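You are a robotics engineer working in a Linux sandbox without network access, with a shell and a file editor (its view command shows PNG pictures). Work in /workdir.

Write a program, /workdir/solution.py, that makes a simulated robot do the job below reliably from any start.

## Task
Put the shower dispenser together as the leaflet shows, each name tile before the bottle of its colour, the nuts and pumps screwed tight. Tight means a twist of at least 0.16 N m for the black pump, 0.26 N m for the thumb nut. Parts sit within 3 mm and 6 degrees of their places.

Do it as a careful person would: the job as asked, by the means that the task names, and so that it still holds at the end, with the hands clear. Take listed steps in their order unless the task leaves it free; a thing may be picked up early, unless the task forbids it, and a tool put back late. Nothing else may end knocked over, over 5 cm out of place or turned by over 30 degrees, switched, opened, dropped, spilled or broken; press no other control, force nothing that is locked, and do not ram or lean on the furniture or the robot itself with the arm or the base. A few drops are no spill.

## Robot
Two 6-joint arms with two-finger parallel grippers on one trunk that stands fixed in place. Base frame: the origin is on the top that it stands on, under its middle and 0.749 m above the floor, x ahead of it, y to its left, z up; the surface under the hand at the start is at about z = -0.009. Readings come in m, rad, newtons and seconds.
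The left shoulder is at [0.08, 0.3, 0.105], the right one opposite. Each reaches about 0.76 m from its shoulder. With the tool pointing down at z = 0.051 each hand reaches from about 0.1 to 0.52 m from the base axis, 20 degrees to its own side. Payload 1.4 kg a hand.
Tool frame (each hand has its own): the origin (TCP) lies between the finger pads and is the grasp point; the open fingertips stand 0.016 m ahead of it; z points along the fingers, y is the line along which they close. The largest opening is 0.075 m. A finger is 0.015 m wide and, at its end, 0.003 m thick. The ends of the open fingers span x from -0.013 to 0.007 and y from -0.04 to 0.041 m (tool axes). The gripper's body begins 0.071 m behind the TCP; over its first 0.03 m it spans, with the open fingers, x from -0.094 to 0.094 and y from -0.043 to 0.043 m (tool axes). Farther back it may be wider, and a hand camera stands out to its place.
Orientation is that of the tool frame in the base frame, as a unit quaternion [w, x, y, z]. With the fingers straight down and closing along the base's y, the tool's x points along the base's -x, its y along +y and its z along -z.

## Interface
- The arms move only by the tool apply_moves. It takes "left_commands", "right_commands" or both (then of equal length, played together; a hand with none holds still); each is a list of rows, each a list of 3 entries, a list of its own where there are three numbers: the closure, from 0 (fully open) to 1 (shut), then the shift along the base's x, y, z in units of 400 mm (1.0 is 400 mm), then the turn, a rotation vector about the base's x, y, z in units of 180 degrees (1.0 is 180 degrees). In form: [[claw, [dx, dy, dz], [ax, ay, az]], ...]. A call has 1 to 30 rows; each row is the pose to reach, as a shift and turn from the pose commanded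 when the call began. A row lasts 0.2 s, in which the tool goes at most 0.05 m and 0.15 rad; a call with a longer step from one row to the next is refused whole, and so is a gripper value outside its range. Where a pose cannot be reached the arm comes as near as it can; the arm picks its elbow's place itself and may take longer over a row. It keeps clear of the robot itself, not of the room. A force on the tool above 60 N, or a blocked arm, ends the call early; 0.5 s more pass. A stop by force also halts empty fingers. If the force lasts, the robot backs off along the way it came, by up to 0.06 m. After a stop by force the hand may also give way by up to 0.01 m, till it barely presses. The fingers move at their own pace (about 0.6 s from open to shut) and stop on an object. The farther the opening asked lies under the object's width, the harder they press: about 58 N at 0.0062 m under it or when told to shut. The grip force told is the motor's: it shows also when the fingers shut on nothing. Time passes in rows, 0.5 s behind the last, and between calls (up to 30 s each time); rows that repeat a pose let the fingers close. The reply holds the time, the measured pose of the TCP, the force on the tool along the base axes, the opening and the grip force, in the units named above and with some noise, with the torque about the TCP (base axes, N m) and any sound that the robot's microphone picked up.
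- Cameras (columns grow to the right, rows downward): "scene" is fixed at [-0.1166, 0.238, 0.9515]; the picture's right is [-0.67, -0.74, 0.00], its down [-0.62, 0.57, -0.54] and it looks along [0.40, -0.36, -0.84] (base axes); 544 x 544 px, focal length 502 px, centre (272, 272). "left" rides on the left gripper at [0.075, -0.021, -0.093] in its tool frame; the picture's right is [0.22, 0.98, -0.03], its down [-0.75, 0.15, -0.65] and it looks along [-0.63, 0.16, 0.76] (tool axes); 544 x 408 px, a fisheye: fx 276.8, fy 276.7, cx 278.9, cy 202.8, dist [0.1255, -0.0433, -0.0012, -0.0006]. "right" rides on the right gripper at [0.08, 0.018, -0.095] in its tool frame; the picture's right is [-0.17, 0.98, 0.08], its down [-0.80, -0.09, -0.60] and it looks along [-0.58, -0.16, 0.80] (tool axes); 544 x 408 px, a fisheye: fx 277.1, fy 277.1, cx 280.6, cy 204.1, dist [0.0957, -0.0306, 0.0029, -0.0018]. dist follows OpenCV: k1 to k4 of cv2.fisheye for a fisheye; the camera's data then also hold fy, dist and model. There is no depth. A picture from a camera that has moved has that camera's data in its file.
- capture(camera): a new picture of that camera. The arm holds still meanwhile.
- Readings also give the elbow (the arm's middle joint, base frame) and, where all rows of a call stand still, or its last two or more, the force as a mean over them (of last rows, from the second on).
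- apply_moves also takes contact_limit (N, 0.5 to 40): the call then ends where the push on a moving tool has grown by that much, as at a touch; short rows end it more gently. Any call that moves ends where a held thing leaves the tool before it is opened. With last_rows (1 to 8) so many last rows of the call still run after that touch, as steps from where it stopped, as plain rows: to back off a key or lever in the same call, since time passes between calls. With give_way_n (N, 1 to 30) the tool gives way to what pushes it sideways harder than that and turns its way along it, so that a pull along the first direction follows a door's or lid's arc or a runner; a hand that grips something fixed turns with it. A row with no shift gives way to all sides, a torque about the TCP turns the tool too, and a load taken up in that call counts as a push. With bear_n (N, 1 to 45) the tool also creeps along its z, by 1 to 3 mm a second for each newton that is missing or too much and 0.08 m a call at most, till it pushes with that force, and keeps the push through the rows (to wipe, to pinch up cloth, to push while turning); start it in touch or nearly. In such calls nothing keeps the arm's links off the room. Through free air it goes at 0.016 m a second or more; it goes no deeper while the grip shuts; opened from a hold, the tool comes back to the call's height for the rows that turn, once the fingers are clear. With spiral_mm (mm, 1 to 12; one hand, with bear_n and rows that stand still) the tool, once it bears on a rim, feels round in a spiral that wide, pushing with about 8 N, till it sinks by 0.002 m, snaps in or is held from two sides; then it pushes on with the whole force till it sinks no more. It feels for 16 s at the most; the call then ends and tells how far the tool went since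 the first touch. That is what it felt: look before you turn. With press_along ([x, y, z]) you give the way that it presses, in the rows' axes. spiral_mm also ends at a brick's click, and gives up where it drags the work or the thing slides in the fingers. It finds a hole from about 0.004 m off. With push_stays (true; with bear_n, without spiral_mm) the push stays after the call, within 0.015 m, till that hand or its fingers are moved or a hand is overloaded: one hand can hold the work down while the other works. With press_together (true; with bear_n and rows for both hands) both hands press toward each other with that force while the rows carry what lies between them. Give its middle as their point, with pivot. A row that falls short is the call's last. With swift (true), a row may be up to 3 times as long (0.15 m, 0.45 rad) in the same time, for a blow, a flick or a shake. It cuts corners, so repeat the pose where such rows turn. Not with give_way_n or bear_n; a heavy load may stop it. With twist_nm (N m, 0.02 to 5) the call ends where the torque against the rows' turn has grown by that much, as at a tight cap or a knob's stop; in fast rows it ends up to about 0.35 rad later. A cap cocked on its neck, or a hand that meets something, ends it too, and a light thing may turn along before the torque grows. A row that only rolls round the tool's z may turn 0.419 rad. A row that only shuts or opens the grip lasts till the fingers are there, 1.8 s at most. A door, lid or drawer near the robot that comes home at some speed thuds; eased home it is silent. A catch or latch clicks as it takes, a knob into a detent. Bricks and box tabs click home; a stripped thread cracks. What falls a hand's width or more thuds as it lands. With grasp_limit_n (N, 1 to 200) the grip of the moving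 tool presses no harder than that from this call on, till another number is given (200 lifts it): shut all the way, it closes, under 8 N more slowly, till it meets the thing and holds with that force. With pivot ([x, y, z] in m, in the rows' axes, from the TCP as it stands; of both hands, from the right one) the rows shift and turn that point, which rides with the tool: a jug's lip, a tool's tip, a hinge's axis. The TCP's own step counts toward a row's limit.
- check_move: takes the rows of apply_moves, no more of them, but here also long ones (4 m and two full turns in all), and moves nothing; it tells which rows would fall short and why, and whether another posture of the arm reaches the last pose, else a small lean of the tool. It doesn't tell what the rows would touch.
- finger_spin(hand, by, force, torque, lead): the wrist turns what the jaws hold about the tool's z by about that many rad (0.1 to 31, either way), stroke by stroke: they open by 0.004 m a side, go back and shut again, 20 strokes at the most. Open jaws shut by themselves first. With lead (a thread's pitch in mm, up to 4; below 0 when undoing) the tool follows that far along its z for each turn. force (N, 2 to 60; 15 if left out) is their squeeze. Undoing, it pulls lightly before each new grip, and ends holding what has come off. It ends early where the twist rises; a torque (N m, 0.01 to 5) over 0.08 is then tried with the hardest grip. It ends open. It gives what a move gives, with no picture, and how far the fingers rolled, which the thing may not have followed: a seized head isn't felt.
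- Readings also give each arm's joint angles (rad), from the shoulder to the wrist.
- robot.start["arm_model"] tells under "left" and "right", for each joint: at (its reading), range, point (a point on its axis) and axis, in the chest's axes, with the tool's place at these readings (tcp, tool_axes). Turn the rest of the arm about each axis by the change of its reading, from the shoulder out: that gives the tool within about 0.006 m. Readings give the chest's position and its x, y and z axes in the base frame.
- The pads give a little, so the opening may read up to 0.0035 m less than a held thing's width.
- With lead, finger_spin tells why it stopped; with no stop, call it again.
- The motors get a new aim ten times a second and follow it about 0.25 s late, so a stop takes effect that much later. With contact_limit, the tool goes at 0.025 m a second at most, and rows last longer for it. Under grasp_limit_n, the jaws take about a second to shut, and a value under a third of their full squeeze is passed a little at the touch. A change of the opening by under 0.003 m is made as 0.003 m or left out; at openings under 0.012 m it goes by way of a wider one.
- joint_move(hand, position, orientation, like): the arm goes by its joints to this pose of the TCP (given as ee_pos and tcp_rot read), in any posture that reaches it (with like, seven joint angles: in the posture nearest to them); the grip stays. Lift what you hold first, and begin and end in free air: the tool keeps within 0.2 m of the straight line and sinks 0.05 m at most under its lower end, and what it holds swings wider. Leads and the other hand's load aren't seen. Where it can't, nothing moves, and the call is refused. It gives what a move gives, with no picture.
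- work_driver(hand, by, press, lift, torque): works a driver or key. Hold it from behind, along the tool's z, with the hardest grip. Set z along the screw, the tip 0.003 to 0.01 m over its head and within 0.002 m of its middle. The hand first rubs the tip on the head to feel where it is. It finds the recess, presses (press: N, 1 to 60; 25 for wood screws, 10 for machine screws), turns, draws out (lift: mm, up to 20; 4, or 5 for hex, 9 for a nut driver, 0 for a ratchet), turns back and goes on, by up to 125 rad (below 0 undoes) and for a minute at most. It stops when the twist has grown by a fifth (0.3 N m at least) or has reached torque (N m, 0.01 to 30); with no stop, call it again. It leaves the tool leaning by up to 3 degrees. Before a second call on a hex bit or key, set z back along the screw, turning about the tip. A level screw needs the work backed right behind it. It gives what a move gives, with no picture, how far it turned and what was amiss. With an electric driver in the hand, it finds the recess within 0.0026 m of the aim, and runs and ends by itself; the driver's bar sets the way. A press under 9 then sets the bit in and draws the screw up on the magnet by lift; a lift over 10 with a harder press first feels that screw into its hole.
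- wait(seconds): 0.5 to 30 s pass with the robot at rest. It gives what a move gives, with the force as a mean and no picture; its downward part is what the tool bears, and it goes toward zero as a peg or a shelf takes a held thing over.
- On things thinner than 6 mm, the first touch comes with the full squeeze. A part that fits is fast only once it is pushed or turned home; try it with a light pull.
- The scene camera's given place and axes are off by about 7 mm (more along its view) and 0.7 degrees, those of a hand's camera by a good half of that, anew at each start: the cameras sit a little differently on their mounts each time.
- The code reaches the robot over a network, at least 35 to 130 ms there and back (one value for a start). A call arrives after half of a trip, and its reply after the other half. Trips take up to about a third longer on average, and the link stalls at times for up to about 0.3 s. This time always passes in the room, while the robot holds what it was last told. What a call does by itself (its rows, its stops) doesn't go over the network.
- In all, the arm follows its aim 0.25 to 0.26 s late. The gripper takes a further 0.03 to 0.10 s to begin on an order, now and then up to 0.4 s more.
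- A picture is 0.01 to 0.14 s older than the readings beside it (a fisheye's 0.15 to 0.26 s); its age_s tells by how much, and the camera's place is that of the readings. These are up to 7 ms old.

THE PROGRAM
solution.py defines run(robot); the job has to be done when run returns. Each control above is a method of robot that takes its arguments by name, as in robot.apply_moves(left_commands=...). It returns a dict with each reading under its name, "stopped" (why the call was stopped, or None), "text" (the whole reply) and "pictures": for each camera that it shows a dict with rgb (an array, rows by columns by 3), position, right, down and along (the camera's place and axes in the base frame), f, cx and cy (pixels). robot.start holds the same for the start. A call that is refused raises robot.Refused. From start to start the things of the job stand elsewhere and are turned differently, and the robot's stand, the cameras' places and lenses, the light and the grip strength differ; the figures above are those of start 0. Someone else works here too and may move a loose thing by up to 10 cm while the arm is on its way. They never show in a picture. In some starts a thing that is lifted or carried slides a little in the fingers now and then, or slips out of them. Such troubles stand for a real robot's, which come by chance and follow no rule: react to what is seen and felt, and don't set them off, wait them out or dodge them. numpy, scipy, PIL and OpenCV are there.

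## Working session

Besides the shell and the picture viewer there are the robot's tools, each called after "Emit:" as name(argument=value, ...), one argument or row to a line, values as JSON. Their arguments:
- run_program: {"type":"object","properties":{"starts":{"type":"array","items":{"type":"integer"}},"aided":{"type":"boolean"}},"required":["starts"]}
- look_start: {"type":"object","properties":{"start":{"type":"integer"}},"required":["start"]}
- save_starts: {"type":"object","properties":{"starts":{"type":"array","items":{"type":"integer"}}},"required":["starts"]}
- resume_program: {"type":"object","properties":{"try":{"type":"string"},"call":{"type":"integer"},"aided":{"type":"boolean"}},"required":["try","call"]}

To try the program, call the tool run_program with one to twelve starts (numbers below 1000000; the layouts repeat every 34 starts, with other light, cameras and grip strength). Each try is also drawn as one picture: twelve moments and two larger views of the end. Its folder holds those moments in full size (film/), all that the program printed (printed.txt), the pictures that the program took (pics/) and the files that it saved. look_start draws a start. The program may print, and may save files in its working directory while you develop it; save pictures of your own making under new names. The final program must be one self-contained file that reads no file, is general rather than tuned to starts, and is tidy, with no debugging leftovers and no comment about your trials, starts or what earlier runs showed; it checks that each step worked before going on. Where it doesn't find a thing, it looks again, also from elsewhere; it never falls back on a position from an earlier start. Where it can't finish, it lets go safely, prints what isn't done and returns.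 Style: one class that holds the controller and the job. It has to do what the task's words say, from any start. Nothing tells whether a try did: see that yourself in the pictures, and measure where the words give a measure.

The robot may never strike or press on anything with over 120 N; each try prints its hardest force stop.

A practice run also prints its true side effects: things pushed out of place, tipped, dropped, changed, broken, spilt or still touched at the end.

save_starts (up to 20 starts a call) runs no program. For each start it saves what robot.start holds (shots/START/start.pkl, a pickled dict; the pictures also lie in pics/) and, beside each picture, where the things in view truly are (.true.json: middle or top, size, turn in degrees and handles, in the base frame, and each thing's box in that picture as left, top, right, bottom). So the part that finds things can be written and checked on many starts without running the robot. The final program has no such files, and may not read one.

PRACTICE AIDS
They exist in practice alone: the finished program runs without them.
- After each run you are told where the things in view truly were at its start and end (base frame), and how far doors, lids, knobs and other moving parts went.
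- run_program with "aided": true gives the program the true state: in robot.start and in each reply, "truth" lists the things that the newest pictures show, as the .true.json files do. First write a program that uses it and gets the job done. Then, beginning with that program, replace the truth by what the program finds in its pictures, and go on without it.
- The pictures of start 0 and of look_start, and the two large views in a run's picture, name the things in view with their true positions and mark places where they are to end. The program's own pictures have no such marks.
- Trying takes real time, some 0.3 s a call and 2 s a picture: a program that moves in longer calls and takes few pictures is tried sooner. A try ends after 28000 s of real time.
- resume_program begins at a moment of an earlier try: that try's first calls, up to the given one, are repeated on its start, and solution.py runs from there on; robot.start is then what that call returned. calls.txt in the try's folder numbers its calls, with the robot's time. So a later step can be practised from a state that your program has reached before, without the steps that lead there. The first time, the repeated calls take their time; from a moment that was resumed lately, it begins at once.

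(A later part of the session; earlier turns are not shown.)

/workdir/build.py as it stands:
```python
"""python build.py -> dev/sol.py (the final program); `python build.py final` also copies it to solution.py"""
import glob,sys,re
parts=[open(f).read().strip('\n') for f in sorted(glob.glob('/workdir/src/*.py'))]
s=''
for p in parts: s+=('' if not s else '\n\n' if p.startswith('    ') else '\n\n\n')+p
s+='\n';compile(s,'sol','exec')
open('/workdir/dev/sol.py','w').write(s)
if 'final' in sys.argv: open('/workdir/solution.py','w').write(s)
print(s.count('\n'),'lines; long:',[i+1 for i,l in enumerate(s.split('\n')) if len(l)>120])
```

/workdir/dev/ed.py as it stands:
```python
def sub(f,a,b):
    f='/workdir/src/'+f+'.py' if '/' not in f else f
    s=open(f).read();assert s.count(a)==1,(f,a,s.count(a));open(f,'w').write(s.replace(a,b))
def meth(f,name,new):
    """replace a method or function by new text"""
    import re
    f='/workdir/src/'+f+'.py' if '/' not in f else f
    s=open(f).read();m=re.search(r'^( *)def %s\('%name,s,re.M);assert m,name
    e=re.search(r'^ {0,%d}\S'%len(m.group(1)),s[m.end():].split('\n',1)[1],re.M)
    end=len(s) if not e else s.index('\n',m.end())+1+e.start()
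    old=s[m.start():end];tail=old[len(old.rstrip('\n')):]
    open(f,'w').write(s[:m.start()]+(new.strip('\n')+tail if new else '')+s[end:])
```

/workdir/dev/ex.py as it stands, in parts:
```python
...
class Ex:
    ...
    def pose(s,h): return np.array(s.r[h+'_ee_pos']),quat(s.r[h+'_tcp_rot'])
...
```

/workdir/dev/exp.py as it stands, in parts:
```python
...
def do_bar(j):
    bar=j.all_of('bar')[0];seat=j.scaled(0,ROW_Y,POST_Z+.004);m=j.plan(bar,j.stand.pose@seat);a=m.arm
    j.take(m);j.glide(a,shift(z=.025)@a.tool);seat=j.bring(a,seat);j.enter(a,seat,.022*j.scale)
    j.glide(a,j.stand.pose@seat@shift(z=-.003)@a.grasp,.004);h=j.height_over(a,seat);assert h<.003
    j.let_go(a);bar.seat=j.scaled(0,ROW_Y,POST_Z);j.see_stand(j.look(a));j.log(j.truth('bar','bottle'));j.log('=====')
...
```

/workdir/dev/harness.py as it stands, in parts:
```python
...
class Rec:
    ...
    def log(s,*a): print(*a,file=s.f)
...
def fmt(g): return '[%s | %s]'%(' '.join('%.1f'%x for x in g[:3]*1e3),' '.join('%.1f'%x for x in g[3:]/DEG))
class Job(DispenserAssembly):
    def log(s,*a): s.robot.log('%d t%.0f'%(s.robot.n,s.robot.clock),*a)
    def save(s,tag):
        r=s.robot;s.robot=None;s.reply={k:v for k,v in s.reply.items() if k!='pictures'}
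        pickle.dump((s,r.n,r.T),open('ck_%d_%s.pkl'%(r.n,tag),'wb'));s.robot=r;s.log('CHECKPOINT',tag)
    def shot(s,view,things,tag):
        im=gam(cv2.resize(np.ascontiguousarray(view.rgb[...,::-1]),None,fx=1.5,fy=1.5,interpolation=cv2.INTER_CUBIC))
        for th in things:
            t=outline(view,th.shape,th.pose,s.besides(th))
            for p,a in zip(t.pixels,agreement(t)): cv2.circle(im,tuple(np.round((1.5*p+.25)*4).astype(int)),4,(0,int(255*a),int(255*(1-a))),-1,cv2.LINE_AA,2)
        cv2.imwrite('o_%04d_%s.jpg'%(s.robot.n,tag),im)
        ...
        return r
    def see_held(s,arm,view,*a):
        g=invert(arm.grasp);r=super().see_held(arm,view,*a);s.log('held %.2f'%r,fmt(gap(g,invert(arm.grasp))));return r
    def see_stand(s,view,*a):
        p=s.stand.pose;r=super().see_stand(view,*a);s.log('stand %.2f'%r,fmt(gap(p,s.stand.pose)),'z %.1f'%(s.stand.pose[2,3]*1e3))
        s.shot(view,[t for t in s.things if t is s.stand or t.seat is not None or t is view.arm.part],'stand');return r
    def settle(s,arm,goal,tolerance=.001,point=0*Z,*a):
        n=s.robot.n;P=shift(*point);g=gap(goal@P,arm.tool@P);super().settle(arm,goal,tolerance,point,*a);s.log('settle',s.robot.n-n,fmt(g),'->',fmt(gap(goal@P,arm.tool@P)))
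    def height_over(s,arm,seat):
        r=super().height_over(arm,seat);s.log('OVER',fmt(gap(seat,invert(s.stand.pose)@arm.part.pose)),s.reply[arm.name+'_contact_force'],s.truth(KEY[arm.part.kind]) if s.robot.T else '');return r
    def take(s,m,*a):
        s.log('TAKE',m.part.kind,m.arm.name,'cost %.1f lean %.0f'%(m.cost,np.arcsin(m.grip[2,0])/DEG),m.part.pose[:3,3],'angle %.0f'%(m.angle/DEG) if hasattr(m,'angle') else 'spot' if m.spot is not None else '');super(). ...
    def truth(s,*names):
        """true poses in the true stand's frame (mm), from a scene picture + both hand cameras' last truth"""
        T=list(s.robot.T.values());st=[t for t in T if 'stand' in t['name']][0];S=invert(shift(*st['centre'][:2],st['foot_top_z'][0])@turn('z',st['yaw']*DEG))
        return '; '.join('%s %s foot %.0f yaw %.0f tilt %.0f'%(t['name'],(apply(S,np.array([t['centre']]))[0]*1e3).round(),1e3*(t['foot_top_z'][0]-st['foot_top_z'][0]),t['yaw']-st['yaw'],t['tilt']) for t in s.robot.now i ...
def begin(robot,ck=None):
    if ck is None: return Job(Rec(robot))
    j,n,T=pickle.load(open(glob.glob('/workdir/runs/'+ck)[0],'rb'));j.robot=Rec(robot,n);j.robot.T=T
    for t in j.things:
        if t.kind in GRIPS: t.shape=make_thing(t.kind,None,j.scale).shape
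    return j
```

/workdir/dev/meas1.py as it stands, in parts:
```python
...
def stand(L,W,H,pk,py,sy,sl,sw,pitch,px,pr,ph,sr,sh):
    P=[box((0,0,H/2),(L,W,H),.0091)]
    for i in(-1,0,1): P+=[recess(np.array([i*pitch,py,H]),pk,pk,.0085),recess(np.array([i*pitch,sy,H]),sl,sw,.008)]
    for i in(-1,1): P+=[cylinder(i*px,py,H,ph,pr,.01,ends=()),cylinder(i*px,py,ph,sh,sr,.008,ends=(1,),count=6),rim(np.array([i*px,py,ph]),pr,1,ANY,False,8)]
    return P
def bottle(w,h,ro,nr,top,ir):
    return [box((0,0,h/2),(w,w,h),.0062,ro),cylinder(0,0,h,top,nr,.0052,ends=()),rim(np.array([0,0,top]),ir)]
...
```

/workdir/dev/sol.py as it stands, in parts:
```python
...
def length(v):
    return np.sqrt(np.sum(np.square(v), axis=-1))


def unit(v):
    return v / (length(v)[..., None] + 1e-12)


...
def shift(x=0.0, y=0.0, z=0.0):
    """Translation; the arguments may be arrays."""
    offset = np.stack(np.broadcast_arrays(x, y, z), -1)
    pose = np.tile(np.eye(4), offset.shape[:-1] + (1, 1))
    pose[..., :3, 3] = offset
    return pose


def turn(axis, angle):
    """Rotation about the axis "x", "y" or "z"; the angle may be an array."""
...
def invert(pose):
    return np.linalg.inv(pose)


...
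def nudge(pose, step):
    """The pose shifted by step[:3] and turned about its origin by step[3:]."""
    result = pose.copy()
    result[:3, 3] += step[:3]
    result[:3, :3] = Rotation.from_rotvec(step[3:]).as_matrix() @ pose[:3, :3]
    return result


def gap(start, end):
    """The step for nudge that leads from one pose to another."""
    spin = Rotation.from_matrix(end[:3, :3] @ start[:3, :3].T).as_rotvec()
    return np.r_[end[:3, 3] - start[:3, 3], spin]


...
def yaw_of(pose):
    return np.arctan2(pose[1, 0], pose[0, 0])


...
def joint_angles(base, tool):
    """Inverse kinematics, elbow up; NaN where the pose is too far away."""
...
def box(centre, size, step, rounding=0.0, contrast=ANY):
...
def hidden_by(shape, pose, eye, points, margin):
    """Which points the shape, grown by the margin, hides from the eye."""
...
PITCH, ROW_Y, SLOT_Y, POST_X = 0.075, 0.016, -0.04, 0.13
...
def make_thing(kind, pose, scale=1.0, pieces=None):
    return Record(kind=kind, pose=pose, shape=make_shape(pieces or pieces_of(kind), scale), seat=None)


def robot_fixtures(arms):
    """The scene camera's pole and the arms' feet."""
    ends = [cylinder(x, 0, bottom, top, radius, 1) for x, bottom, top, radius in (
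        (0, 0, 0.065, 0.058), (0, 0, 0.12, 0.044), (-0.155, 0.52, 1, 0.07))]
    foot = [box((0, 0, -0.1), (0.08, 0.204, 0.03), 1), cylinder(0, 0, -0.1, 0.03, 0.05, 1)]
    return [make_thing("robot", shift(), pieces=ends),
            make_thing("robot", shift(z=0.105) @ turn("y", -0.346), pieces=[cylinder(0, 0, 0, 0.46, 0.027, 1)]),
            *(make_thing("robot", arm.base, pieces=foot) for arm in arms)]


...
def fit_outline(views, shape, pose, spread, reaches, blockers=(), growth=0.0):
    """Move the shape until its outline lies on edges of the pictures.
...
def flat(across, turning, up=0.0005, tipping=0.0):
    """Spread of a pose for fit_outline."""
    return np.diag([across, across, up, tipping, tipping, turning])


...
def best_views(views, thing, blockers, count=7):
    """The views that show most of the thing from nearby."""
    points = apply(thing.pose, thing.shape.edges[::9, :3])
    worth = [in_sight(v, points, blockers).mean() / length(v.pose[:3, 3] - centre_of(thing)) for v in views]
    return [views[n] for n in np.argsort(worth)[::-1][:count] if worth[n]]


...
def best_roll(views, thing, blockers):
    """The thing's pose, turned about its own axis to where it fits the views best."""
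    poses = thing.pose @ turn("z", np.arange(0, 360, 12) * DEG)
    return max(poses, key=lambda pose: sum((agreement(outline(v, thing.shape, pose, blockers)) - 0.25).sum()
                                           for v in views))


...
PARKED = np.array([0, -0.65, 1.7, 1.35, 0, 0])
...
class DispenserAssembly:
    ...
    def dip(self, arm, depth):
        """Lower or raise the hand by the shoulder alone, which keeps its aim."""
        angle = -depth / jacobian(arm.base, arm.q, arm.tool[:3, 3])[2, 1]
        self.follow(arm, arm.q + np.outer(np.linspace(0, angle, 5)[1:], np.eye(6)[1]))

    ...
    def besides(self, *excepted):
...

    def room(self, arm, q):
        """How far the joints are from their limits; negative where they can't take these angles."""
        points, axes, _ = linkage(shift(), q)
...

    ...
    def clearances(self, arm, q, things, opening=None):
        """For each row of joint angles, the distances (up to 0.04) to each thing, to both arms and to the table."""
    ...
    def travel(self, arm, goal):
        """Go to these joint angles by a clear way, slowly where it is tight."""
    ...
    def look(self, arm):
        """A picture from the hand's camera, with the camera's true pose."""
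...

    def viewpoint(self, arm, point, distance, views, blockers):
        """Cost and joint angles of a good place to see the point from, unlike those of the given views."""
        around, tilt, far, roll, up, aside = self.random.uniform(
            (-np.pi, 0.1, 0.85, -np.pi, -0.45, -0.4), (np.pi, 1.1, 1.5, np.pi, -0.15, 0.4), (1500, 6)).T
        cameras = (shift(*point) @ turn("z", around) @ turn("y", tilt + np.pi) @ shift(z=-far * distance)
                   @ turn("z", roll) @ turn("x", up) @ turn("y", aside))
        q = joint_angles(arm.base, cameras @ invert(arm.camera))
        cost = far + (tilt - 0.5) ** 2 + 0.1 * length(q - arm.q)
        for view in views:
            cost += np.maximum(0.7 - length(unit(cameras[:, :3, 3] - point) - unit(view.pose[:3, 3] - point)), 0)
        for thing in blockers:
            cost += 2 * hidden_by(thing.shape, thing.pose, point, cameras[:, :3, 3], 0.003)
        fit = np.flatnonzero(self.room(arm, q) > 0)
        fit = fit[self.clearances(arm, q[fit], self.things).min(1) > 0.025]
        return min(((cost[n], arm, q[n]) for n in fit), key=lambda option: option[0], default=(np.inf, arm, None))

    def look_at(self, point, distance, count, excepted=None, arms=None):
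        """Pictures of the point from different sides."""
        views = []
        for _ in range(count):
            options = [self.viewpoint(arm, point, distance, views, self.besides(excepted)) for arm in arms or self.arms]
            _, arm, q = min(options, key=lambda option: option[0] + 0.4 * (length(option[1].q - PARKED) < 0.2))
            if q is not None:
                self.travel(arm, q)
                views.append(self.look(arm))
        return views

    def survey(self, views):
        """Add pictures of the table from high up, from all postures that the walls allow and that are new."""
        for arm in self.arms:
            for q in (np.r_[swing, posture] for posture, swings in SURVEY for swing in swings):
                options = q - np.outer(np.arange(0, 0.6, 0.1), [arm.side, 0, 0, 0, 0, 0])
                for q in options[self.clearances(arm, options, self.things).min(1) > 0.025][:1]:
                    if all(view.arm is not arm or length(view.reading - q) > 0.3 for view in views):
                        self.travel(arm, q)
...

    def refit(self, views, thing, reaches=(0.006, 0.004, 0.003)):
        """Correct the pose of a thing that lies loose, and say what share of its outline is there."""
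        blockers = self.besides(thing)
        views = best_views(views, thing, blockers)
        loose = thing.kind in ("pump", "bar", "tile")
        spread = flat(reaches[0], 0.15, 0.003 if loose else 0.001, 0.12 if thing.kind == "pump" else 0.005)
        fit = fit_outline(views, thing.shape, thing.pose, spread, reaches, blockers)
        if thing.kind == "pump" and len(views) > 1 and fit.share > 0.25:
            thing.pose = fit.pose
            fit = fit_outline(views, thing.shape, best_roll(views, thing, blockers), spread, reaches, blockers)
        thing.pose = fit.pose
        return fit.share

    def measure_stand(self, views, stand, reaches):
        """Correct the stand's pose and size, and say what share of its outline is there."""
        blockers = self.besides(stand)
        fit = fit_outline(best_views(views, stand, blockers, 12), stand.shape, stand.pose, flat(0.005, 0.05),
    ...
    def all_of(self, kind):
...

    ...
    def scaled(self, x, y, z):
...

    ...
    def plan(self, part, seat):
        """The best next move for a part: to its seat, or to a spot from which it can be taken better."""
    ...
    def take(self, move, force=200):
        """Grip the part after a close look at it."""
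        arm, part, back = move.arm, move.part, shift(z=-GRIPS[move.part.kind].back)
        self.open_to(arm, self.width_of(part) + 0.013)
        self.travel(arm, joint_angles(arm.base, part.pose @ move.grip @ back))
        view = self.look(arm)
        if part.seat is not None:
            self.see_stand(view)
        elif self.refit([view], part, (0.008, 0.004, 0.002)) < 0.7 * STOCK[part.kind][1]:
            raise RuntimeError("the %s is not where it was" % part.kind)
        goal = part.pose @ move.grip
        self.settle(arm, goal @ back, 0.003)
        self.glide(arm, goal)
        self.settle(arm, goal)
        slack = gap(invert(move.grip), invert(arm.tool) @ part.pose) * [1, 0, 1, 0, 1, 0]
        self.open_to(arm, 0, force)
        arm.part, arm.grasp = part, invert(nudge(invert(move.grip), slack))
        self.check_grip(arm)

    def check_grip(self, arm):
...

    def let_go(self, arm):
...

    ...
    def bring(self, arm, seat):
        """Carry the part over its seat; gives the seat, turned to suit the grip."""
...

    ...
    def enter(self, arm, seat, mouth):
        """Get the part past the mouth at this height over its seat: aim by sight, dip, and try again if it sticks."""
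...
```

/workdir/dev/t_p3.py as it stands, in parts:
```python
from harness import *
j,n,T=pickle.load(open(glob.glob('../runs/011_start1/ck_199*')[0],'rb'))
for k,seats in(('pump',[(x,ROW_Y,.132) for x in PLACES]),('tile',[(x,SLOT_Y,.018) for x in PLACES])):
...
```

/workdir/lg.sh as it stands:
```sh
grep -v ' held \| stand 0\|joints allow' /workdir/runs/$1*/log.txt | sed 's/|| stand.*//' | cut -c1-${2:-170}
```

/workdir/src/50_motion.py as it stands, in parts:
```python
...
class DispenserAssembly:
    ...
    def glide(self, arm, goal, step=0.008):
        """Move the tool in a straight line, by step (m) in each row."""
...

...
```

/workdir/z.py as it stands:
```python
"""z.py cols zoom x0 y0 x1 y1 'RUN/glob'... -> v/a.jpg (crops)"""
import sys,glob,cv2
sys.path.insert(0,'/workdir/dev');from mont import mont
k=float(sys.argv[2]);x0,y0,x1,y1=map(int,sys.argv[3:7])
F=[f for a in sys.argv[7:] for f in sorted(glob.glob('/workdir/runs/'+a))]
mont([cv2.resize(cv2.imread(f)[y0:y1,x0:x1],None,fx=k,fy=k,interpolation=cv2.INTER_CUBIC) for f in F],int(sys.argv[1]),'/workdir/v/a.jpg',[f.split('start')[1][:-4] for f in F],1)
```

Emit:
resume_program(
  try="011_start1",
  call=199,
  aided=true,
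)

```text
start 1: the program ran to its end; ended at 660 s after 216 calls; force stops 0; side effects: none; picture: runs/022_start1/film.png
truly, at the start (base frame, m): orange bottle middle [0.548, 0.301, 0.058], turned 127.0 degrees; orange name tile middle [0.304, 0.329, 0.014], turned 58.0 degrees; cream bottle middle [0.407, -0.017, 0.058], turned 25.0 degrees; cream name tile middle [0.264, 0.264, 0.014], turned 58.0 degrees; teal bottle middle [0.153, 0.199, 0.058], turned 147.0 degrees; teal name tile middle [0.345, 0.393, 0.014], turned 58.0 degrees; locking bar middle [0.145, -0.005, 0.008], turned 84.0 degrees; black pump middle [0.293, -0.344, 0.013], turned -178.0 degrees; black pump middle [0.34, -0.464, 0.013], turned -91.0 degrees; black pump middle [0.187, -0.368, 0.018], turned -75.0 degrees; thumb nut middle [0.152, -0.327, -0.002], turned 18.0 degrees; thumb nut middle [0.539, -0.293, -0.002], turned -42.0 degrees; pump holder middle [0.295, -0.285, 0.041], turned -57.0 degrees; tile holder middle [0.304, 0.329, -0.001], turned -122.0 degrees; dispenser stand middle [0.281, 0.005, 0.057], turned -96.0 degrees; leaflet middle [0.616, -0.016, 0.116], turned -91.0 degrees
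truly, at the end (base frame, m): orange bottle middle [0.305, 0.079, 0.066], turned -6.0 degrees; orange name tile middle [0.24, 0.01, 0.024], turned 83.0 degrees; cream bottle middle [0.297, 0.004, 0.066], turned -6.0 degrees; cream name tile middle [0.264, 0.264, 0.014], turned 58.0 degrees; teal bottle middle [0.289, -0.071, 0.066], turned 174.0 degrees; teal name tile middle [0.345, 0.393, 0.014], turned 58.0 degrees; locking bar middle [0.145, -0.005, 0.008], turned 84.0 degrees; black pump middle [0.293, -0.344, 0.013], turned -178.0 degrees; black pump middle [0.332, -0.15, 0.02], turned -2.0 degrees; black pump middle [0.187, -0.368, 0.018], turned -75.0 degrees; thumb nut middle [0.152, -0.327, -0.002], turned 18.0 degrees; thumb nut middle [0.539, -0.293, -0.002], turned -42.0 degrees; dispenser stand middle [0.281, 0.006, 0.057], turned -96.0 degrees; bar rest middle [0.149, -0.004, -0.002], turned -90.0 degrees; pump holder middle [0.295, -0.285, 0.041], turned -57.0 degrees; tile holder middle [0.304, 0.329, -0.001], turned -122.0 degrees
```

```bash
cd /workdir && ./lg.sh 022 210 | grep -v 'settle' | sed 's/  */ /g; s/ tilt 0//'; ls runs/022*/ | tr '\n' ' '
```

```text
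199 t0 TAKE tile left cost 2.8 lean 45 [0.3 0.33 0.01] 
203 t410 refit tile 0.78 [0.1 -0.7 -0.6 | -0.2 -0.3 0.6]
206 t414 width 45.5 of 46.5
211 t435 OVER [-1.3 -1.8 18.9 | -2.6 -0.3 0.6] [-0.3, -0.8, 0.6] orange name tile [ -1. -41. 54.] foot 37 yaw 180 tilt 2 
215 t438 OVER [2.1 -1.8 12.4 | -0.1 -0.8 -0.6] [-1.1, -0.8, -0.5] orange name tile [ 2. -42. 49.] foot 31 yaw 179 tilt 2 
221 t444 OVER [0.8 -1.3 11.4 | -1.7 -0.5 -0.3] [0.5, -1.8, -0.1] orange name tile [ 1. -41. 48.] foot 31 yaw 180 tilt 2 
223 t446 OVER [-0.7 -0.7 6.6 | -1.3 0.5 -0.2] [-0.2, 1.3, 3.0] orange name tile [ 0. -40. 44.] foot 27 yaw 180 tilt 2 
225 t448 OVER [-0.8 -0.4 5.8 | -0.5 0.9 -0.3] [-1.1, 1.4, 2.0] orange name tile [ 0. -41. 44.] foot 27 yaw 179 tilt 3 
227 t450 OVER [-2.2 0.3 -0.7 | 1.1 1.8 -0.2] [-0.7, -0.9, 0.7] orange name tile [ -1. -41. 39.] foot 21 yaw 179 tilt 3 
230 t453 ===== orange name tile [ -1. -41. 33.] foot 16 yaw 179 
230 t453 TAKE pump right cost 2.0 lean -84 [ 0.35 -0.47 0.02] 
235 t468 refit pump 0.75 [1.8 -1.2 -4.0 | 0.6 -3.6 1.2]
242 t477 width 30.8 of 31.3
244 t485 CHECKPOINT pump
245 t485 OVER [-0.4 2.3 104.0 | 0.9 0.1 0.6] [0.9, 0.1, 1.2] black pump [ 75. 7. 216.] foot 148 yaw -12 tilt 4 
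248 t487 OVER [0.9 1.1 99.9 | -0.4 1.1 0.3] [1.0, 2.3, 0.6] black pump [ 76. 5. 212.] foot 144 yaw -12 tilt 5 
254 t493 OVER [1.0 1.0 99.8 | -0.6 0.6 0.9] [-0.5, -0.5, -0.2] black pump [ 76. 4. 212.] foot 144 yaw -12 tilt 5 
256 t495 OVER [-5.3 2.6 96.9 | -0.8 0.5 0.8] [-0.5, 0.2, 2.7] black pump [ 69. 5. 209.] foot 141 yaw -12 tilt 5 
263 t502 OVER [1.3 1.0 101.7 | -0.8 0.8 0.8] [0.9, -1.2, -2.4] black pump [ 76. 4. 213.] foot 144 yaw -12 tilt 5 
273 t512 OVER [1.0 0.9 99.2 | -1.0 0.3 0.8] [-0.4, 0.0, -1.2] black pump [ 76. 4. 210.] foot 142 yaw -12 tilt 6 
275 t514 OVER [-4.1 2.8 97.5 | -1.0 0.4 0.4] [-1.5, -3.9, 1.4] black pump [ 71. 5. 210.] foot 141 yaw -12 tilt 5 
278 t517 OVER [4.4 1.0 102.8 | -0.6 2.2 0.5] [-0.5, -1.6, 0.0] black pump [ 78. 4. 215.] foot 147 yaw -12 tilt 5 
284 t522 OVER [2.2 1.5 98.0 | -0.9 1.3 0.5] [-0.1, 0.5, 0.4] black pump [ 76. 4. 210.] foot 141 yaw -12 tilt 5 
286 t524 OVER [-2.6 2.9 97.1 | -0.6 1.8 0.4] [-1.9, -3.8, 1.6] black pump [ 72. 6. 209.] foot 141 yaw -12 tilt 5 
290 t529 OVER [1.6 1.2 99.3 | -0.4 0.7 1.1] [-0.2, 2.0, -0.2] black pump [ 76. 4. 211.] foot 143 yaw -12 tilt 5 
291 t529 OVER [1.6 1.4 99.3 | -0.4 0.8 1.1] [-0.2, 2.0, -0.2] black pump [ 76. 4. 211.] foot 143 yaw -12 tilt 5 
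293 t531 OVER [-4.3 3.1 97.4 | -0.4 0.9 1.0] [-1.4, -1.6, 3.2] black pump [ 70. 6. 210.] foot 141 yaw -12 tilt 5 
299 t537 OVER [0.2 1.7 100.4 | -0.3 1.2 1.2] [-0.3, 0.9, 0.2] black pump [ 75. 5. 213.] foot 144 yaw -12 tilt 5 
302 t539 OVER [0.4 1.4 99.6 | -0.5 0.9 1.3] [0.7, 1.1, 0.8] black pump [ 75. 4. 212.] foot 143 yaw -11 tilt 5 
304 t542 OVER [-5.0 2.3 97.0 | -0.5 1.0 1.5] [-1.7, -1.4, 1.5] black pump [ 70. 5. 209.] foot 141 yaw -11 tilt 5 
311 t549 OVER [0.8 0.5 101.3 | -0.6 1.3 1.7] [0.1, -0.7, 0.2] black pump [ 75. 4. 213.] foot 145 yaw -11 tilt 5 
314 t551 OVER [0.6 0.5 100.2 | -0.7 0.9 1.8] [-0.5, 0.4, 0.5] black pump [ 75. 4. 213.] foot 144 yaw -11 tilt 5 
316 t553 OVER [-5.5 2.0 97.1 | -0.7 0.9 1.6] [-1.4, -2.6, 2.1] black pump [ 69. 5. 209.] foot 141 yaw -11 tilt 5 
323 t560 OVER [2.5 -2.0 102.6 | -0.1 2.0 3.1] [-0.3, -0.6, -1.0] black pump [ 77. 2. 214.] foot 146 yaw -10 tilt 4 
327 t564 OVER [-1.1 -1.2 97.4 | -0.2 0.3 3.5] [0.2, 1.0, 0.3] black pump [ 74. 3. 209.] foot 140 yaw -10 tilt 5 
329 t566 OVER [-6.3 -0.1 97.1 | -0.1 0.6 3.5] [-1.5, -2.1, 2.2] black pump [ 69. 4. 210.] foot 141 yaw -10 tilt 4 
333 t570 OVER [0.5 -0.0 99.5 | 0.0 0.2 2.8] [0.9, 1.1, -0.2] black pump [ 76. 4. 211.] foot 143 yaw -10 tilt 4 
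336 t572 OVER [0.7 0.1 99.5 | 0.2 -0.0 2.8] [0.4, 0.6, -0.2] black pump [ 76. 4. 211.] foot 143 yaw -10 tilt 4 
338 t574 OVER [-4.9 1.4 96.7 | 0.2 -0.1 2.9] [-0.6, -1.8, 2.4] black pump [ 70. 5. 209.] foot 141 yaw -10 tilt 4 
343 t580 OVER [2.3 -0.0 102.7 | 0.1 0.9 2.8] [-0.7, -0.2, 1.1] black pump [ 77. 4. 215.] foot 147 yaw -10 tilt 4 
346 t582 OVER [0.9 0.1 98.9 | -0.3 0.4 2.7] [-0.4, 0.0, -0.5] black pump [ 75. 4. 211.] foot 143 yaw -10 tilt 4 
348 t584 OVER [-5.2 1.8 97.1 | -0.3 0.5 2.7] [-1.4, -1.1, 3.6] black pump [ 70. 5. 209.] foot 141 yaw -10 tilt 4 
354 t590 OVER [0.6 -0.6 97.7 | -0.9 0.6 2.7] [1.4, 1.5, -1.3] black pump [ 75. 3. 209.] foot 141 yaw -11 tilt 5 
360 t596 OVER [1.3 -0.7 99.8 | -0.7 0.8 2.8] [1.3, 0.6, -0.3] black pump [ 76. 3. 212.] foot 143 yaw -10 tilt 5 
362 t598 OVER [-4.6 0.6 97.4 | -0.6 0.8 2.8] [-0.8, -1.4, 2.9] black pump [ 70. 4. 209.] foot 141 yaw -10 tilt 5 
366 t602 OVER [-1.3 -0.4 98.6 | -0.4 0.2 3.0] [0.7, 1.6, 0.1] black pump [ 74. 4. 211.] foot 142 yaw -10 tilt 5 
371 t607 OVER [-0.8 -0.2 99.5 | -0.2 0.4 2.9] [-0.7, 0.3, -1.0] black pump [ 75. 4. 211.] foot 143 yaw -11 tilt 5 
373 t609 OVER [-6.2 1.2 96.7 | -0.3 0.4 2.8] [-0.9, -3.4, 1.0] black pump [ 69. 5. 209.] foot 141 yaw -11 tilt 4 
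377 t613 OVER [1.6 -1.0 98.3 | -1.0 0.6 2.6] [0.6, 0.7, -1.2] black pump [ 77. 3. 210.] foot 141 yaw -11 tilt 5 
385 t621 OVER [0.6 -1.4 98.7 | -0.7 -0.0 3.6] [0.5, 0.3, -0.3] black pump [ 76. 2. 211.] foot 143 yaw -10 tilt 5 
387 t623 OVER [-5.1 -0.8 84.8 | -1.7 -2.9 3.7] [0.9, -0.4, -1.3] black pump [ 71. 3. 197.] foot 128 yaw -10 tilt 7 
389 t626 OVER [-2.8 4.5 66.7 | 0.6 8.8 -3.6] [-2.6, -4.6, 10.4] black pump [ 71. 10. 184.] foot 114 yaw -17 tilt 11 
389 t626 CHECKPOINT pumpin
406 t650 OVER [-10.7 9.8 59.5 | 2.6 11.8 -3.7] [0.2, -5.5, 11.0] black pump [ 67. 7. 181.] foot 110 yaw -14 tilt 23 
408 t652 OVER [-10.0 9.7 64.0 | 3.1 12.9 -5.2] [-0.9, -3.7, 4.9] black pump [ 66. 9. 181.] foot 111 yaw -15 tilt 23 
410 t654 OVER [-9.9 11.4 63.6 | 3.3 13.0 -5.9] [-1.3, -3.2, 1.6] black pump [ 67. 10. 181.] foot 111 yaw -15 tilt 24 
412 t656 OVER [-9.2 12.9 62.6 | 2.8 12.9 -6.5] [-0.8, -2.7, 1.4] black pump [ 66. 11. 180.] foot 110 yaw -16 tilt 24 
 #413 apply_moves heard: thud
415 t659 ===== black pump [149. 66. 29.] foot -12 yaw 94 tilt 101 
415 t659 CHECKPOINT pumpon
calls.txt ck_244_pump.pkl ck_389_pumpin.pkl ck_415_pumpon.pkl film film.png log.txt o_0203_refit.jpg o_0211_stand.jpg o_0215_stand.jpg o_0221_stand.jpg o_0223_stand.jpg o_0225_stand.jpg o_0227_stand.jpg o_0230_stand.jpg o_0235_refit.jpg o_0245_stand.jpg o_0248_stand.jpg o_0254_stand.jpg o_0256_stand.jpg o_0263_stand.jpg o_0273_stand.jpg o_0275_stand.jpg o_0278_stand.jpg o_0284_stand.jpg o_0286_stand.jpg o_0290_stand.jpg o_0291_stand.jpg o_0293_stand.jpg o_0299_stand.jpg o_0302_stand.jpg o_0304_stand.jpg o_0311_stand.jpg o_0314_stand.jpg o_0316_stand.jpg o_0323_stand.jpg o_0327_stand.jpg o_0329_stand.jpg o_0333_stand.jpg o_0336_stand.jpg o_0338_stand.jpg o_0343_stand.jpg o_0346_stand.jpg o_0348_stand.jpg o_0354_stand.jpg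 o_0360_stand.jpg o_0362_stand.jpg o_0366_stand.jpg o_0371_stand.jpg o_0373_stand.jpg o_0377_stand.jpg o_0385_stand.jpg o_0387_stand.jpg o_0389_stand.jpg o_0406_stand.jpg o_0408_stand.jpg o_0410_stand.jpg o_0412_stand.jpg o_0415_stand.jpg pics printed.txt solution.py 
```

```bash
cd /workdir && python z.py 3 1.5 220 0 640 400 '022*/o_0203*' '022*/o_0221*' '022*/o_0227*' '022*/o_0235*' '022*/o_0245*' '022*/o_0256*'; grep ' held ' runs/022_start1/log.txt | head -12
```

```text
211 t435 held 0.69 [-1.5 -0.0 -0.8 | 0.0 -1.9 -0.0]
215 t438 held 0.60 [-0.5 -0.0 0.8 | -0.1 -0.1 0.1]
221 t444 held 0.69 [-1.4 -0.0 -0.4 | -0.0 -2.2 0.1]
223 t446 held 0.72 [-0.3 -0.0 0.8 | -0.0 0.4 0.0]
225 t448 held 0.69 [-0.4 -0.0 0.7 | 0.1 0.2 -0.1]
227 t450 held 0.69 [0.1 0.0 1.5 | 0.1 1.8 -0.1]
245 t485 held 0.39 [-0.1 0.7 2.2 | -0.2 -1.3 0.9]
248 t487 held 0.43 [-0.2 0.1 0.3 | -0.1 0.1 0.2]
254 t493 held 0.43 [-0.1 -0.0 0.1 | -0.0 0.1 0.0]
256 t495 held 0.46 [-0.0 -0.0 -0.0 | -0.0 0.1 0.0]
263 t502 held 0.44 [0.0 -0.0 -0.0 | -0.0 0.0 0.0]
273 t512 held 0.47 [0.1 0.0 -0.2 | -0.0 0.0 0.0]
```

View /workdir/v/a.jpg

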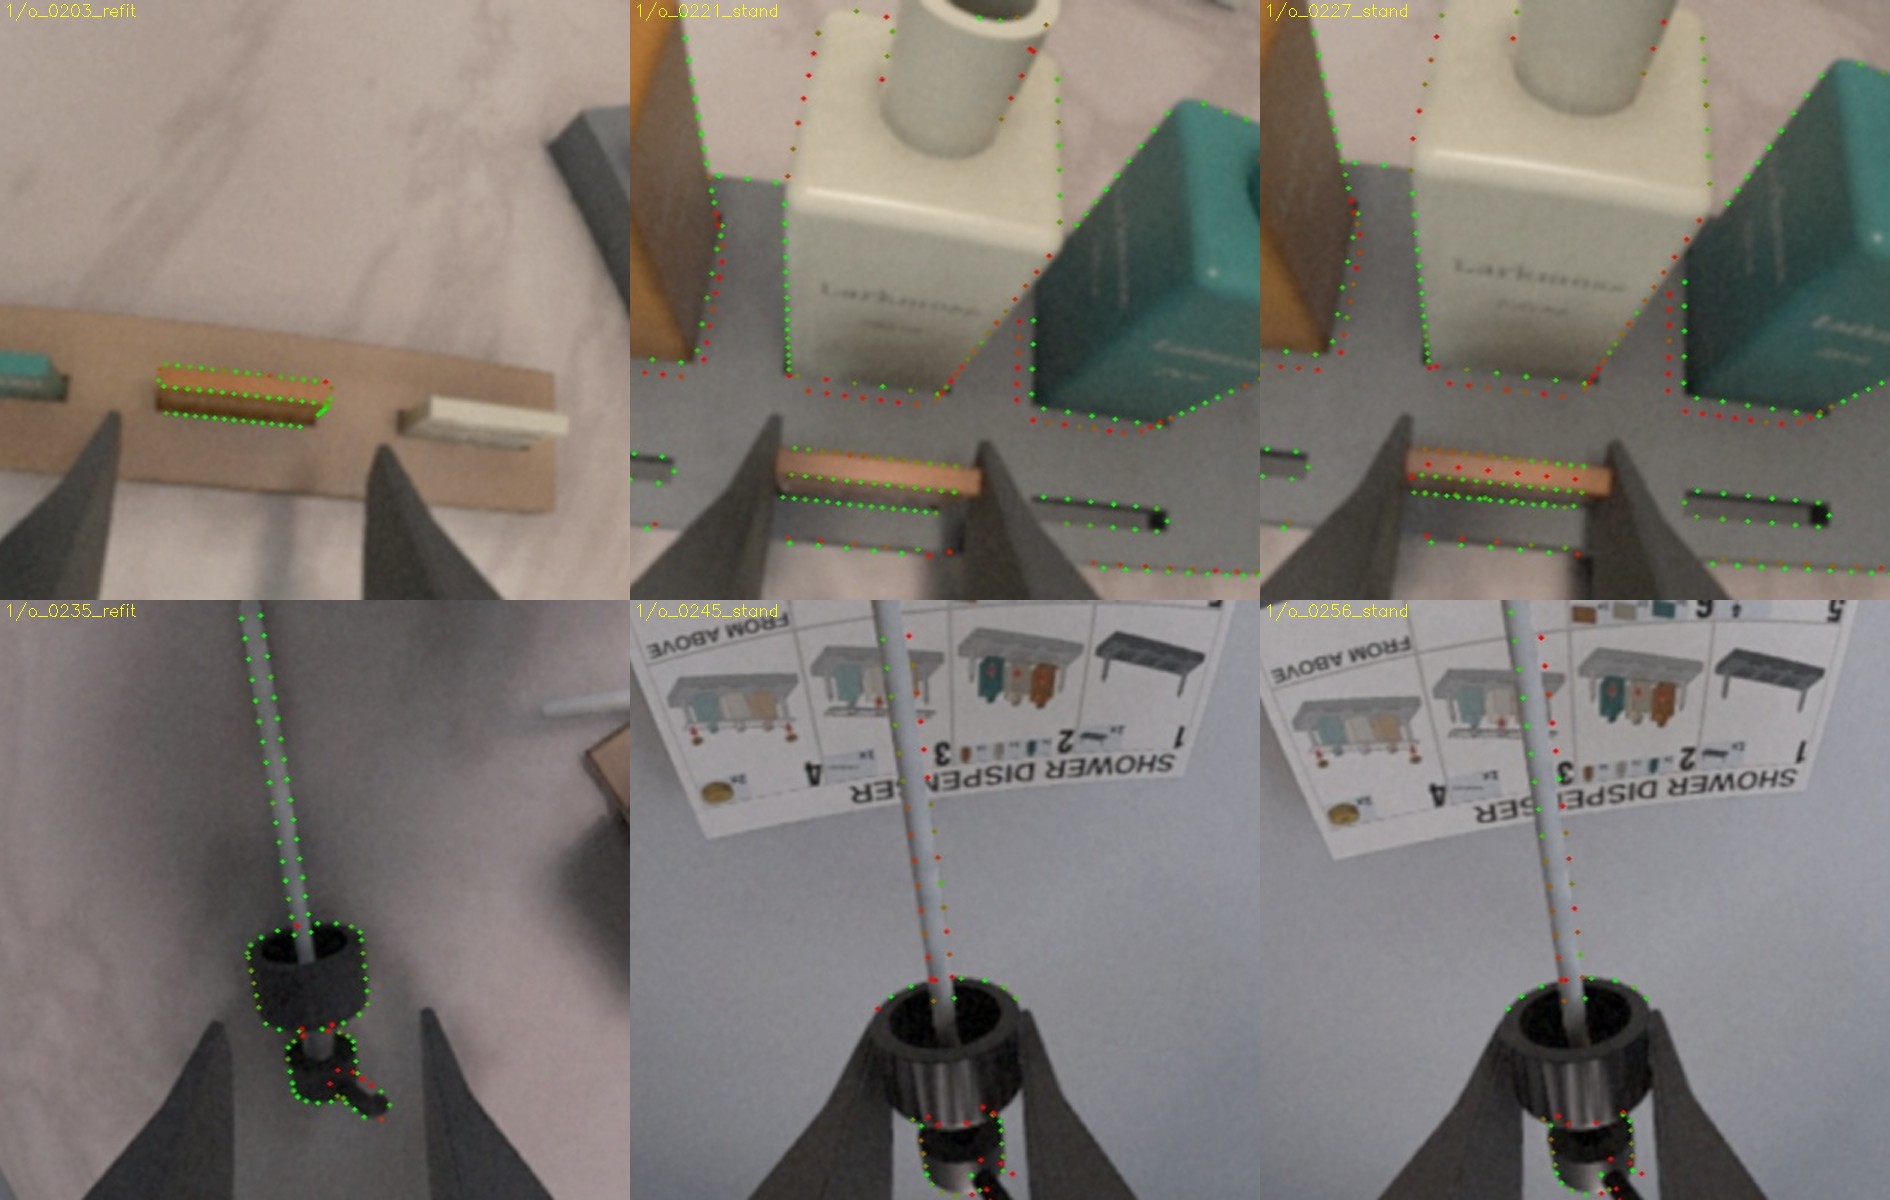

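```bash
cd /workdir
cd dev && python - <<'E'
from ed import *
meth('60_seeing','viewpoint','''
    def viewpoint(self, arm, point, distance, dislike, blockers):
        """Cost and joint angles of a good place to see the point from; dislike rates the directions from it."""
        around, tilt, far, roll, up, aside = self.random.uniform(
            (-np.pi, 0.1, 0.85, -np.pi, -0.45, -0.4), (np.pi, 1.3, 1.6, np.pi, -0.15, 0.4), (2500, 6)).T
        cameras = (shift(*point) @ turn("z", around) @ turn("y", tilt + np.pi) @ shift(z=-far * distance)
                   @ turn("z", roll) @ turn("x", up) @ turn("y", aside))
        q = joint_angles(arm.base, cameras @ invert(arm.camera))
        cost = far + dislike(unit(cameras[:, :3, 3] - point)) + 0.1 * length(q - arm.q)
        for thing in blockers:
            cost += 2 * hidden_by(thing.shape, thing.pose, point, cameras[:, :3, 3], 0.003)
        fit = np.flatnonzero(self.room(arm, q) > 0)
        fit = fit[self.clearances(arm, q[fit], self.things).min(1) > 0.03]
        return min(((cost[n], arm, q[n]) for n in fit), key=lambda option: option[0], default=(np.inf, arm, None))
''')
meth('60_seeing','look_at','''
    def look_at(self, point, distance, count, excepted=None, arms=None):
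        """Pictures of the point from different sides."""
        views = []

        def dislike(ways):
            return (np.arccos(ways[:, 2]) - 0.5) ** 2 + sum(
                np.maximum(0.7 - length(ways - unit(view.pose[:3, 3] - point)), 0) for view in views)

        for _ in range(count):
            options = [self.viewpoint(arm, point, distance, dislike, self.besides(excepted))
                       for arm in arms or self.arms]
            _, arm, q = min(options, key=lambda option: option[0] + 0.4 * (length(option[1].q - PARKED) < 0.2))
            if q is not None:
                self.travel(arm, q)
                views.append(self.look(arm))
        return views
''')
meth('60_seeing','refit','''
    def refit(self, views, thing, reaches=(0.006, 0.004, 0.003)):
        """Correct the pose of a thing that lies loose, and say what share of its outline is there."""
        blockers = self.besides(thing)
        views = best_views(views, thing, blockers)
        spread, rolls = flat(reaches[0], 0.15), thing.kind == "pump" and len(views) > 1
        if len(views) > 1:
            spread = flat(reaches[0], 0.15, 0.003 if thing.kind in ("pump", "bar", "tile") else 0.001,
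                          0.12 if rolls else 0.005)
        fit = fit_outline(views, thing.shape, thing.pose, spread, reaches, blockers)
        if rolls and fit.share > 0.25:
            thing.pose = fit.pose
            fit = fit_outline(views, thing.shape, best_roll(views, thing, blockers), spread, reaches, blockers)
        thing.pose = fit.pose
        return fit.share
''')
sub('25_parts','''def robot_fixtures''','''def hand_of(arm):
    """The gripper, as a thing that hides others."""
    fingers = [box((x, sign * (arm.opening + thick) / 2, z), (0.012 - 2 * x, thick, size), 1) for sign in (1, -1)
               for x, z, thick, size in ((-0.006, 0.008, 0.006, 0.018), (-0.017, -0.014, 0.012, 0.028))]
    return make_thing("robot", arm.tool, pieces=fingers + [box((-0.04, 0, -0.13), (0.092, 0.08, 0.204), 1),
                                                           box((0.05, 0, -0.115), (0.12, 0.07, 0.05), 1)])


def robot_fixtures''')
meth('70_handling','see_held','''
    def see_held(self, arm, view, spread):
        """How the view shows the held part, which may be off by the spread (along and about the tool's axes)."""
        part, axes = arm.part, arm.tool[:3, :3]
        steps = np.kron(np.eye(2), axes)
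        steps[:3, 3:] = np.cross(axes.T, part.pose[:3, 3] - arm.tool[:3, 3]).T
        reaches = (0.004, 0.002, 0.001) if view.arm is arm else (0.012, 0.007, 0.004, 0.002)
        return fit_outline([view], part.shape, part.pose, steps * spread, reaches, self.blockers(view, part))

    def blockers(self, view, thing):
        return self.besides(thing) + [hand_of(self.other(view.arm))]
''')
meth('70_handling','see_stand','''
    def see_stand(self, view, mark=None):
        """The stand's pose as the view shows it; shifted so that the mark, a part seated in it, fits best."""
        level = shift(*self.stand.pose[:2, 3]) @ turn("z", yaw_of(self.stand.pose))
        fit = fit_outline([view], self.stand.shape, level, flat(0.002, 0.01, 0.001, 0.002),
                          (0.006, 0.003, 0.002, 0.001), self.blockers(view, self.stand))
        if mark:
            return fit_outline([view], mark.shape, fit.pose @ mark.seat, flat(0.001, 0, 0), (0.003, 0.002, 0.001),
                               self.blockers(view, mark)).pose @ invert(mark.seat)
        return fit.pose

    def set_stand(self, pose):
        self.stand.pose = pose
        for thing in self.things:
            if thing.seat is not None:
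                thing.pose = pose @ thing.seat
''')
meth('70_handling','height_over','''
    def watch(self, arm):
        """Bring the other hand's camera to where it sees the held part and its seat from the side."""
        _, across, ahead, place = arm.tool[:3].T
        _, other, q = self.viewpoint(self.other(arm), place - 0.085 * Z, 0.22,
                                     lambda ways: -4 * np.abs(ways @ across) - ways @ ahead, [hand_of(arm)])
        if q is not None:
            self.travel(other, q)

    def height_over(self, arm, seat):
        """How high the held part is over its seat, after a look at both. A pump takes both cameras."""
        part, mark = arm.part, None
        self.check_grip(arm)
        if part.kind == "pump":
            mark = min(self.all_of("bottle"), key=lambda bottle: abs(bottle.seat[0, 3] - seat[0, 3]))
        view = self.look(arm)
        part.pose = self.see_held(arm, view, [0.001, 0.0005, 0.001, 0.01, 0.002 if mark else 0.02, 0.01]).pose
        self.set_stand(self.see_stand(view, mark))
        if mark:
            view = self.look(self.other(arm))
            view.pose = self.stand.pose @ invert(self.see_stand(view, mark)) @ view.pose
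            step = gap(part.pose, self.see_held(arm, view, [0.002, 0.001, 0.002, 0.002, 0.06, 0.002]).pose)
            part.pose = nudge(part.pose, step * [0, 0, 0, 1, 1, 1])
            self.set_stand(shift(*-step[:3]) @ self.stand.pose)
        arm.grasp = invert(part.pose) @ arm.tool
        return (invert(self.stand.pose @ seat) @ part.pose)[2, 3]
''')
sub('70_handling','            self.see_stand(view)\n        elif','            self.set_stand(self.see_stand(view))\n        elif')
H='/workdir/dev/harness.py'
meth(H,'see_held','''
    def see_held(s,arm,view,*a):
        r=super().see_held(arm,view,*a);T=invert(arm.tool);s.log('held %.2f'%r.share,fmt(gap(T@arm.part.pose,T@r.pose)))
        if view.arm is not arm: p=arm.part.pose;arm.part.pose=r.pose;s.shot(view,[t for t in s.things if t is s.stand or t.seat is not None or t is arm.part],'side');arm.part.pose=p
        return r
''')
meth(H,'see_stand','''
    def see_stand(s,view,*a):
        p=s.stand.pose;r=super().see_stand(view,*a);s.log('stand 0',fmt(gap(p,r)),'z %.1f'%(r[2,3]*1e3))
        if not s.other(view.arm).part: s.set_stand(r);s.shot(view,[t for t in s.things if t is s.stand or t.seat is not None or t is view.arm.part],'stand');s.set_stand(p)
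        return r
''')
E
cd ..; python build.py; cat >> dev/exp.py <<'E'
def put_pump(j,p,x,spiral=False):
    seat=j.scaled(x,ROW_Y,.13);m=j.plan(p,j.stand.pose@seat);a=m.arm
    j.take(m);j.glide(a,shift(z=.025)@a.tool);seat=j.bring(a,seat);j.watch(a);j.enter(a,seat,.097*j.scale)
    j.glide(a,j.stand.pose@seat@shift(z=.018)@a.grasp);j.height_over(a,seat)
    j.enter(a,seat,.01*j.scale)
    for i in range(2): j.dip(a,.008);h=j.height_over(a,seat)
    j.let_go(a);p.seat=seat@shift(z=h);j.set_stand(j.see_stand(j.look(a)));j.log('=====',j.truth('black pump'));j.save('pumpon')
E
cat > solution.py <<'E'
import sys
sys.path.insert(0,'/workdir/dev')
from exp import *
def run(robot):
    j=begin(robot,'011_start1/ck_199*');np.set_printoptions(precision=2);do_bar(j)
    put_pump(j,j.all_of('pump')[0],PITCH)
E
```

```text
1408 lines; long: []
```

Emit:
resume_program(
  try="011_start1",
  call=199,
  aided=true,
)

```text
start 1: the program crashed; ended at 559 s after 155 calls; force stops 0; side effects: dsp pump is still touched; picture: runs/023_start1/film.png
truly, at the start (base frame, m): orange bottle middle [0.548, 0.301, 0.058], turned 127.0 degrees; orange name tile middle [0.304, 0.329, 0.014], turned 58.0 degrees; cream bottle middle [0.407, -0.017, 0.058], turned 25.0 degrees; cream name tile middle [0.264, 0.264, 0.014], turned 58.0 degrees; teal bottle middle [0.153, 0.199, 0.058], turned 147.0 degrees; teal name tile middle [0.345, 0.393, 0.014], turned 58.0 degrees; locking bar middle [0.145, -0.005, 0.008], turned 84.0 degrees; black pump middle [0.293, -0.344, 0.013], turned -178.0 degrees; black pump middle [0.34, -0.464, 0.013], turned -91.0 degrees; black pump middle [0.187, -0.368, 0.018], turned -75.0 degrees; thumb nut middle [0.152, -0.327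, -0.002], turned 18.0 degrees; thumb nut middle [0.539, -0.293, -0.002], turned -42.0 degrees; pump holder middle [0.295, -0.285, 0.041], turned -57.0 degrees; tile holder middle [0.304, 0.329, -0.001], turned -122.0 degrees; dispenser stand middle [0.281, 0.005, 0.057], turned -96.0 degrees; leaflet middle [0.616, -0.016, 0.116], turned -91.0 degrees
truly, at the end (base frame, m): orange bottle middle [0.305, 0.079, 0.066], turned -7.0 degrees; orange name tile middle [0.304, 0.329, 0.014], turned 58.0 degrees; cream bottle middle [0.297, 0.003, 0.066], turned -7.0 degrees; cream name tile middle [0.264, 0.264, 0.014], turned 58.0 degrees; teal bottle middle [0.287, -0.073, 0.066], turned 174.0 degrees; teal name tile middle [0.345, 0.393, 0.014], turned 58.0 degrees; locking bar middle [0.295, 0.005, 0.11], turned 84.0 degrees; black pump middle [0.313, -0.066, 0.165], turned -94.0 degrees; black pump middle [0.187, -0.368, 0.018], turned -75.0 degrees; thumb nut middle [0.152, -0.327, -0.002], turned 18.0 degrees; thumb nut middle [0.539, -0.293, -0.002], turned -42.0 degrees; dispenser stand middle [0.281, 0.006, 0.057], turned -96.0 degrees; bar rest middle [0.151, -0.004, -0.002], turned -90.0 degrees; pump holder middle [0.295, -0.285, 0.041], turned -57.0 degrees; leaflet middle [0.616, -0.016, 0.116], turned -91.0 degrees; tile holder middle [0.304, 0.329, -0.001], turned -122.0 degrees
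Traceback (most recent call last):
  File "solution.py", line 6, in run
    put_pump(j,j.all_of('pump')[0],PITCH)
    ~~~~~~~~^^^^^^^^^^^^^^^^^^^^^^^^^^^^^
  File "/workdir/dev/exp.py", line 28, in put_pump
    j.enter(a,seat,.01*j.scale)
    ~~~~~~~^^^^^^^^^^^^^^^^^^^^
  File "/workdir/dev/sol.py", line 1401, in enter
    self.hover(arm, aim, clear, tolerance)
    ~~~~~~~~~~^^^^^^^^^^^^^^^^^^^^^^^^^^^^
  File "/workdir/dev/sol.py", line 1393, in hover
    self.settle(arm, tool_pose(arm.base, q), tolerance, tip, GRIPS[arm.part.kind].lever)
    ~~~~~~~~~~~^^^^^^^^^^^^^^^^^^^^^^^^^^^^^^^^^^^^^^^^^^^^^^^^^^^^^^^^^^^^^^^^^^^^^^^^^
  File "/workdir/dev/harness.py", line 46, in settle
    n=s.robot.n;P=shift(*point);g=gap(goal@P,arm.tool@P);super().settle(arm,goal,tolerance,point,*a);s.log('settle',s.robot.n-n,fmt(g),'->',fmt(gap(goal@P,arm.tool@P)))
                                                         ~~~~~~~~~~~~~~^^^^^^^^^^^^^^^^^^^^^^^^^^^^^
  File "/workdir/dev/sol.py", line 985, in settle
    self.send(arm, [start + 1.4 * step + np.sign(step) * gain[way] * DEAD_BAND, start + step])
    ~~~~~~~~~^^^^^^^^^^^^^^^^^^^^^^^^^^^^^^^^^^^^^^^^^^^^^^^^^^^^^^^^^^^^^^^^^^^^^^^^^^^^^^^^^
  File "/workdir/dev/sol.py", line 945, in send
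    raise RuntimeError("a pose is out of reach")
RuntimeError: a pose is out of reach
```

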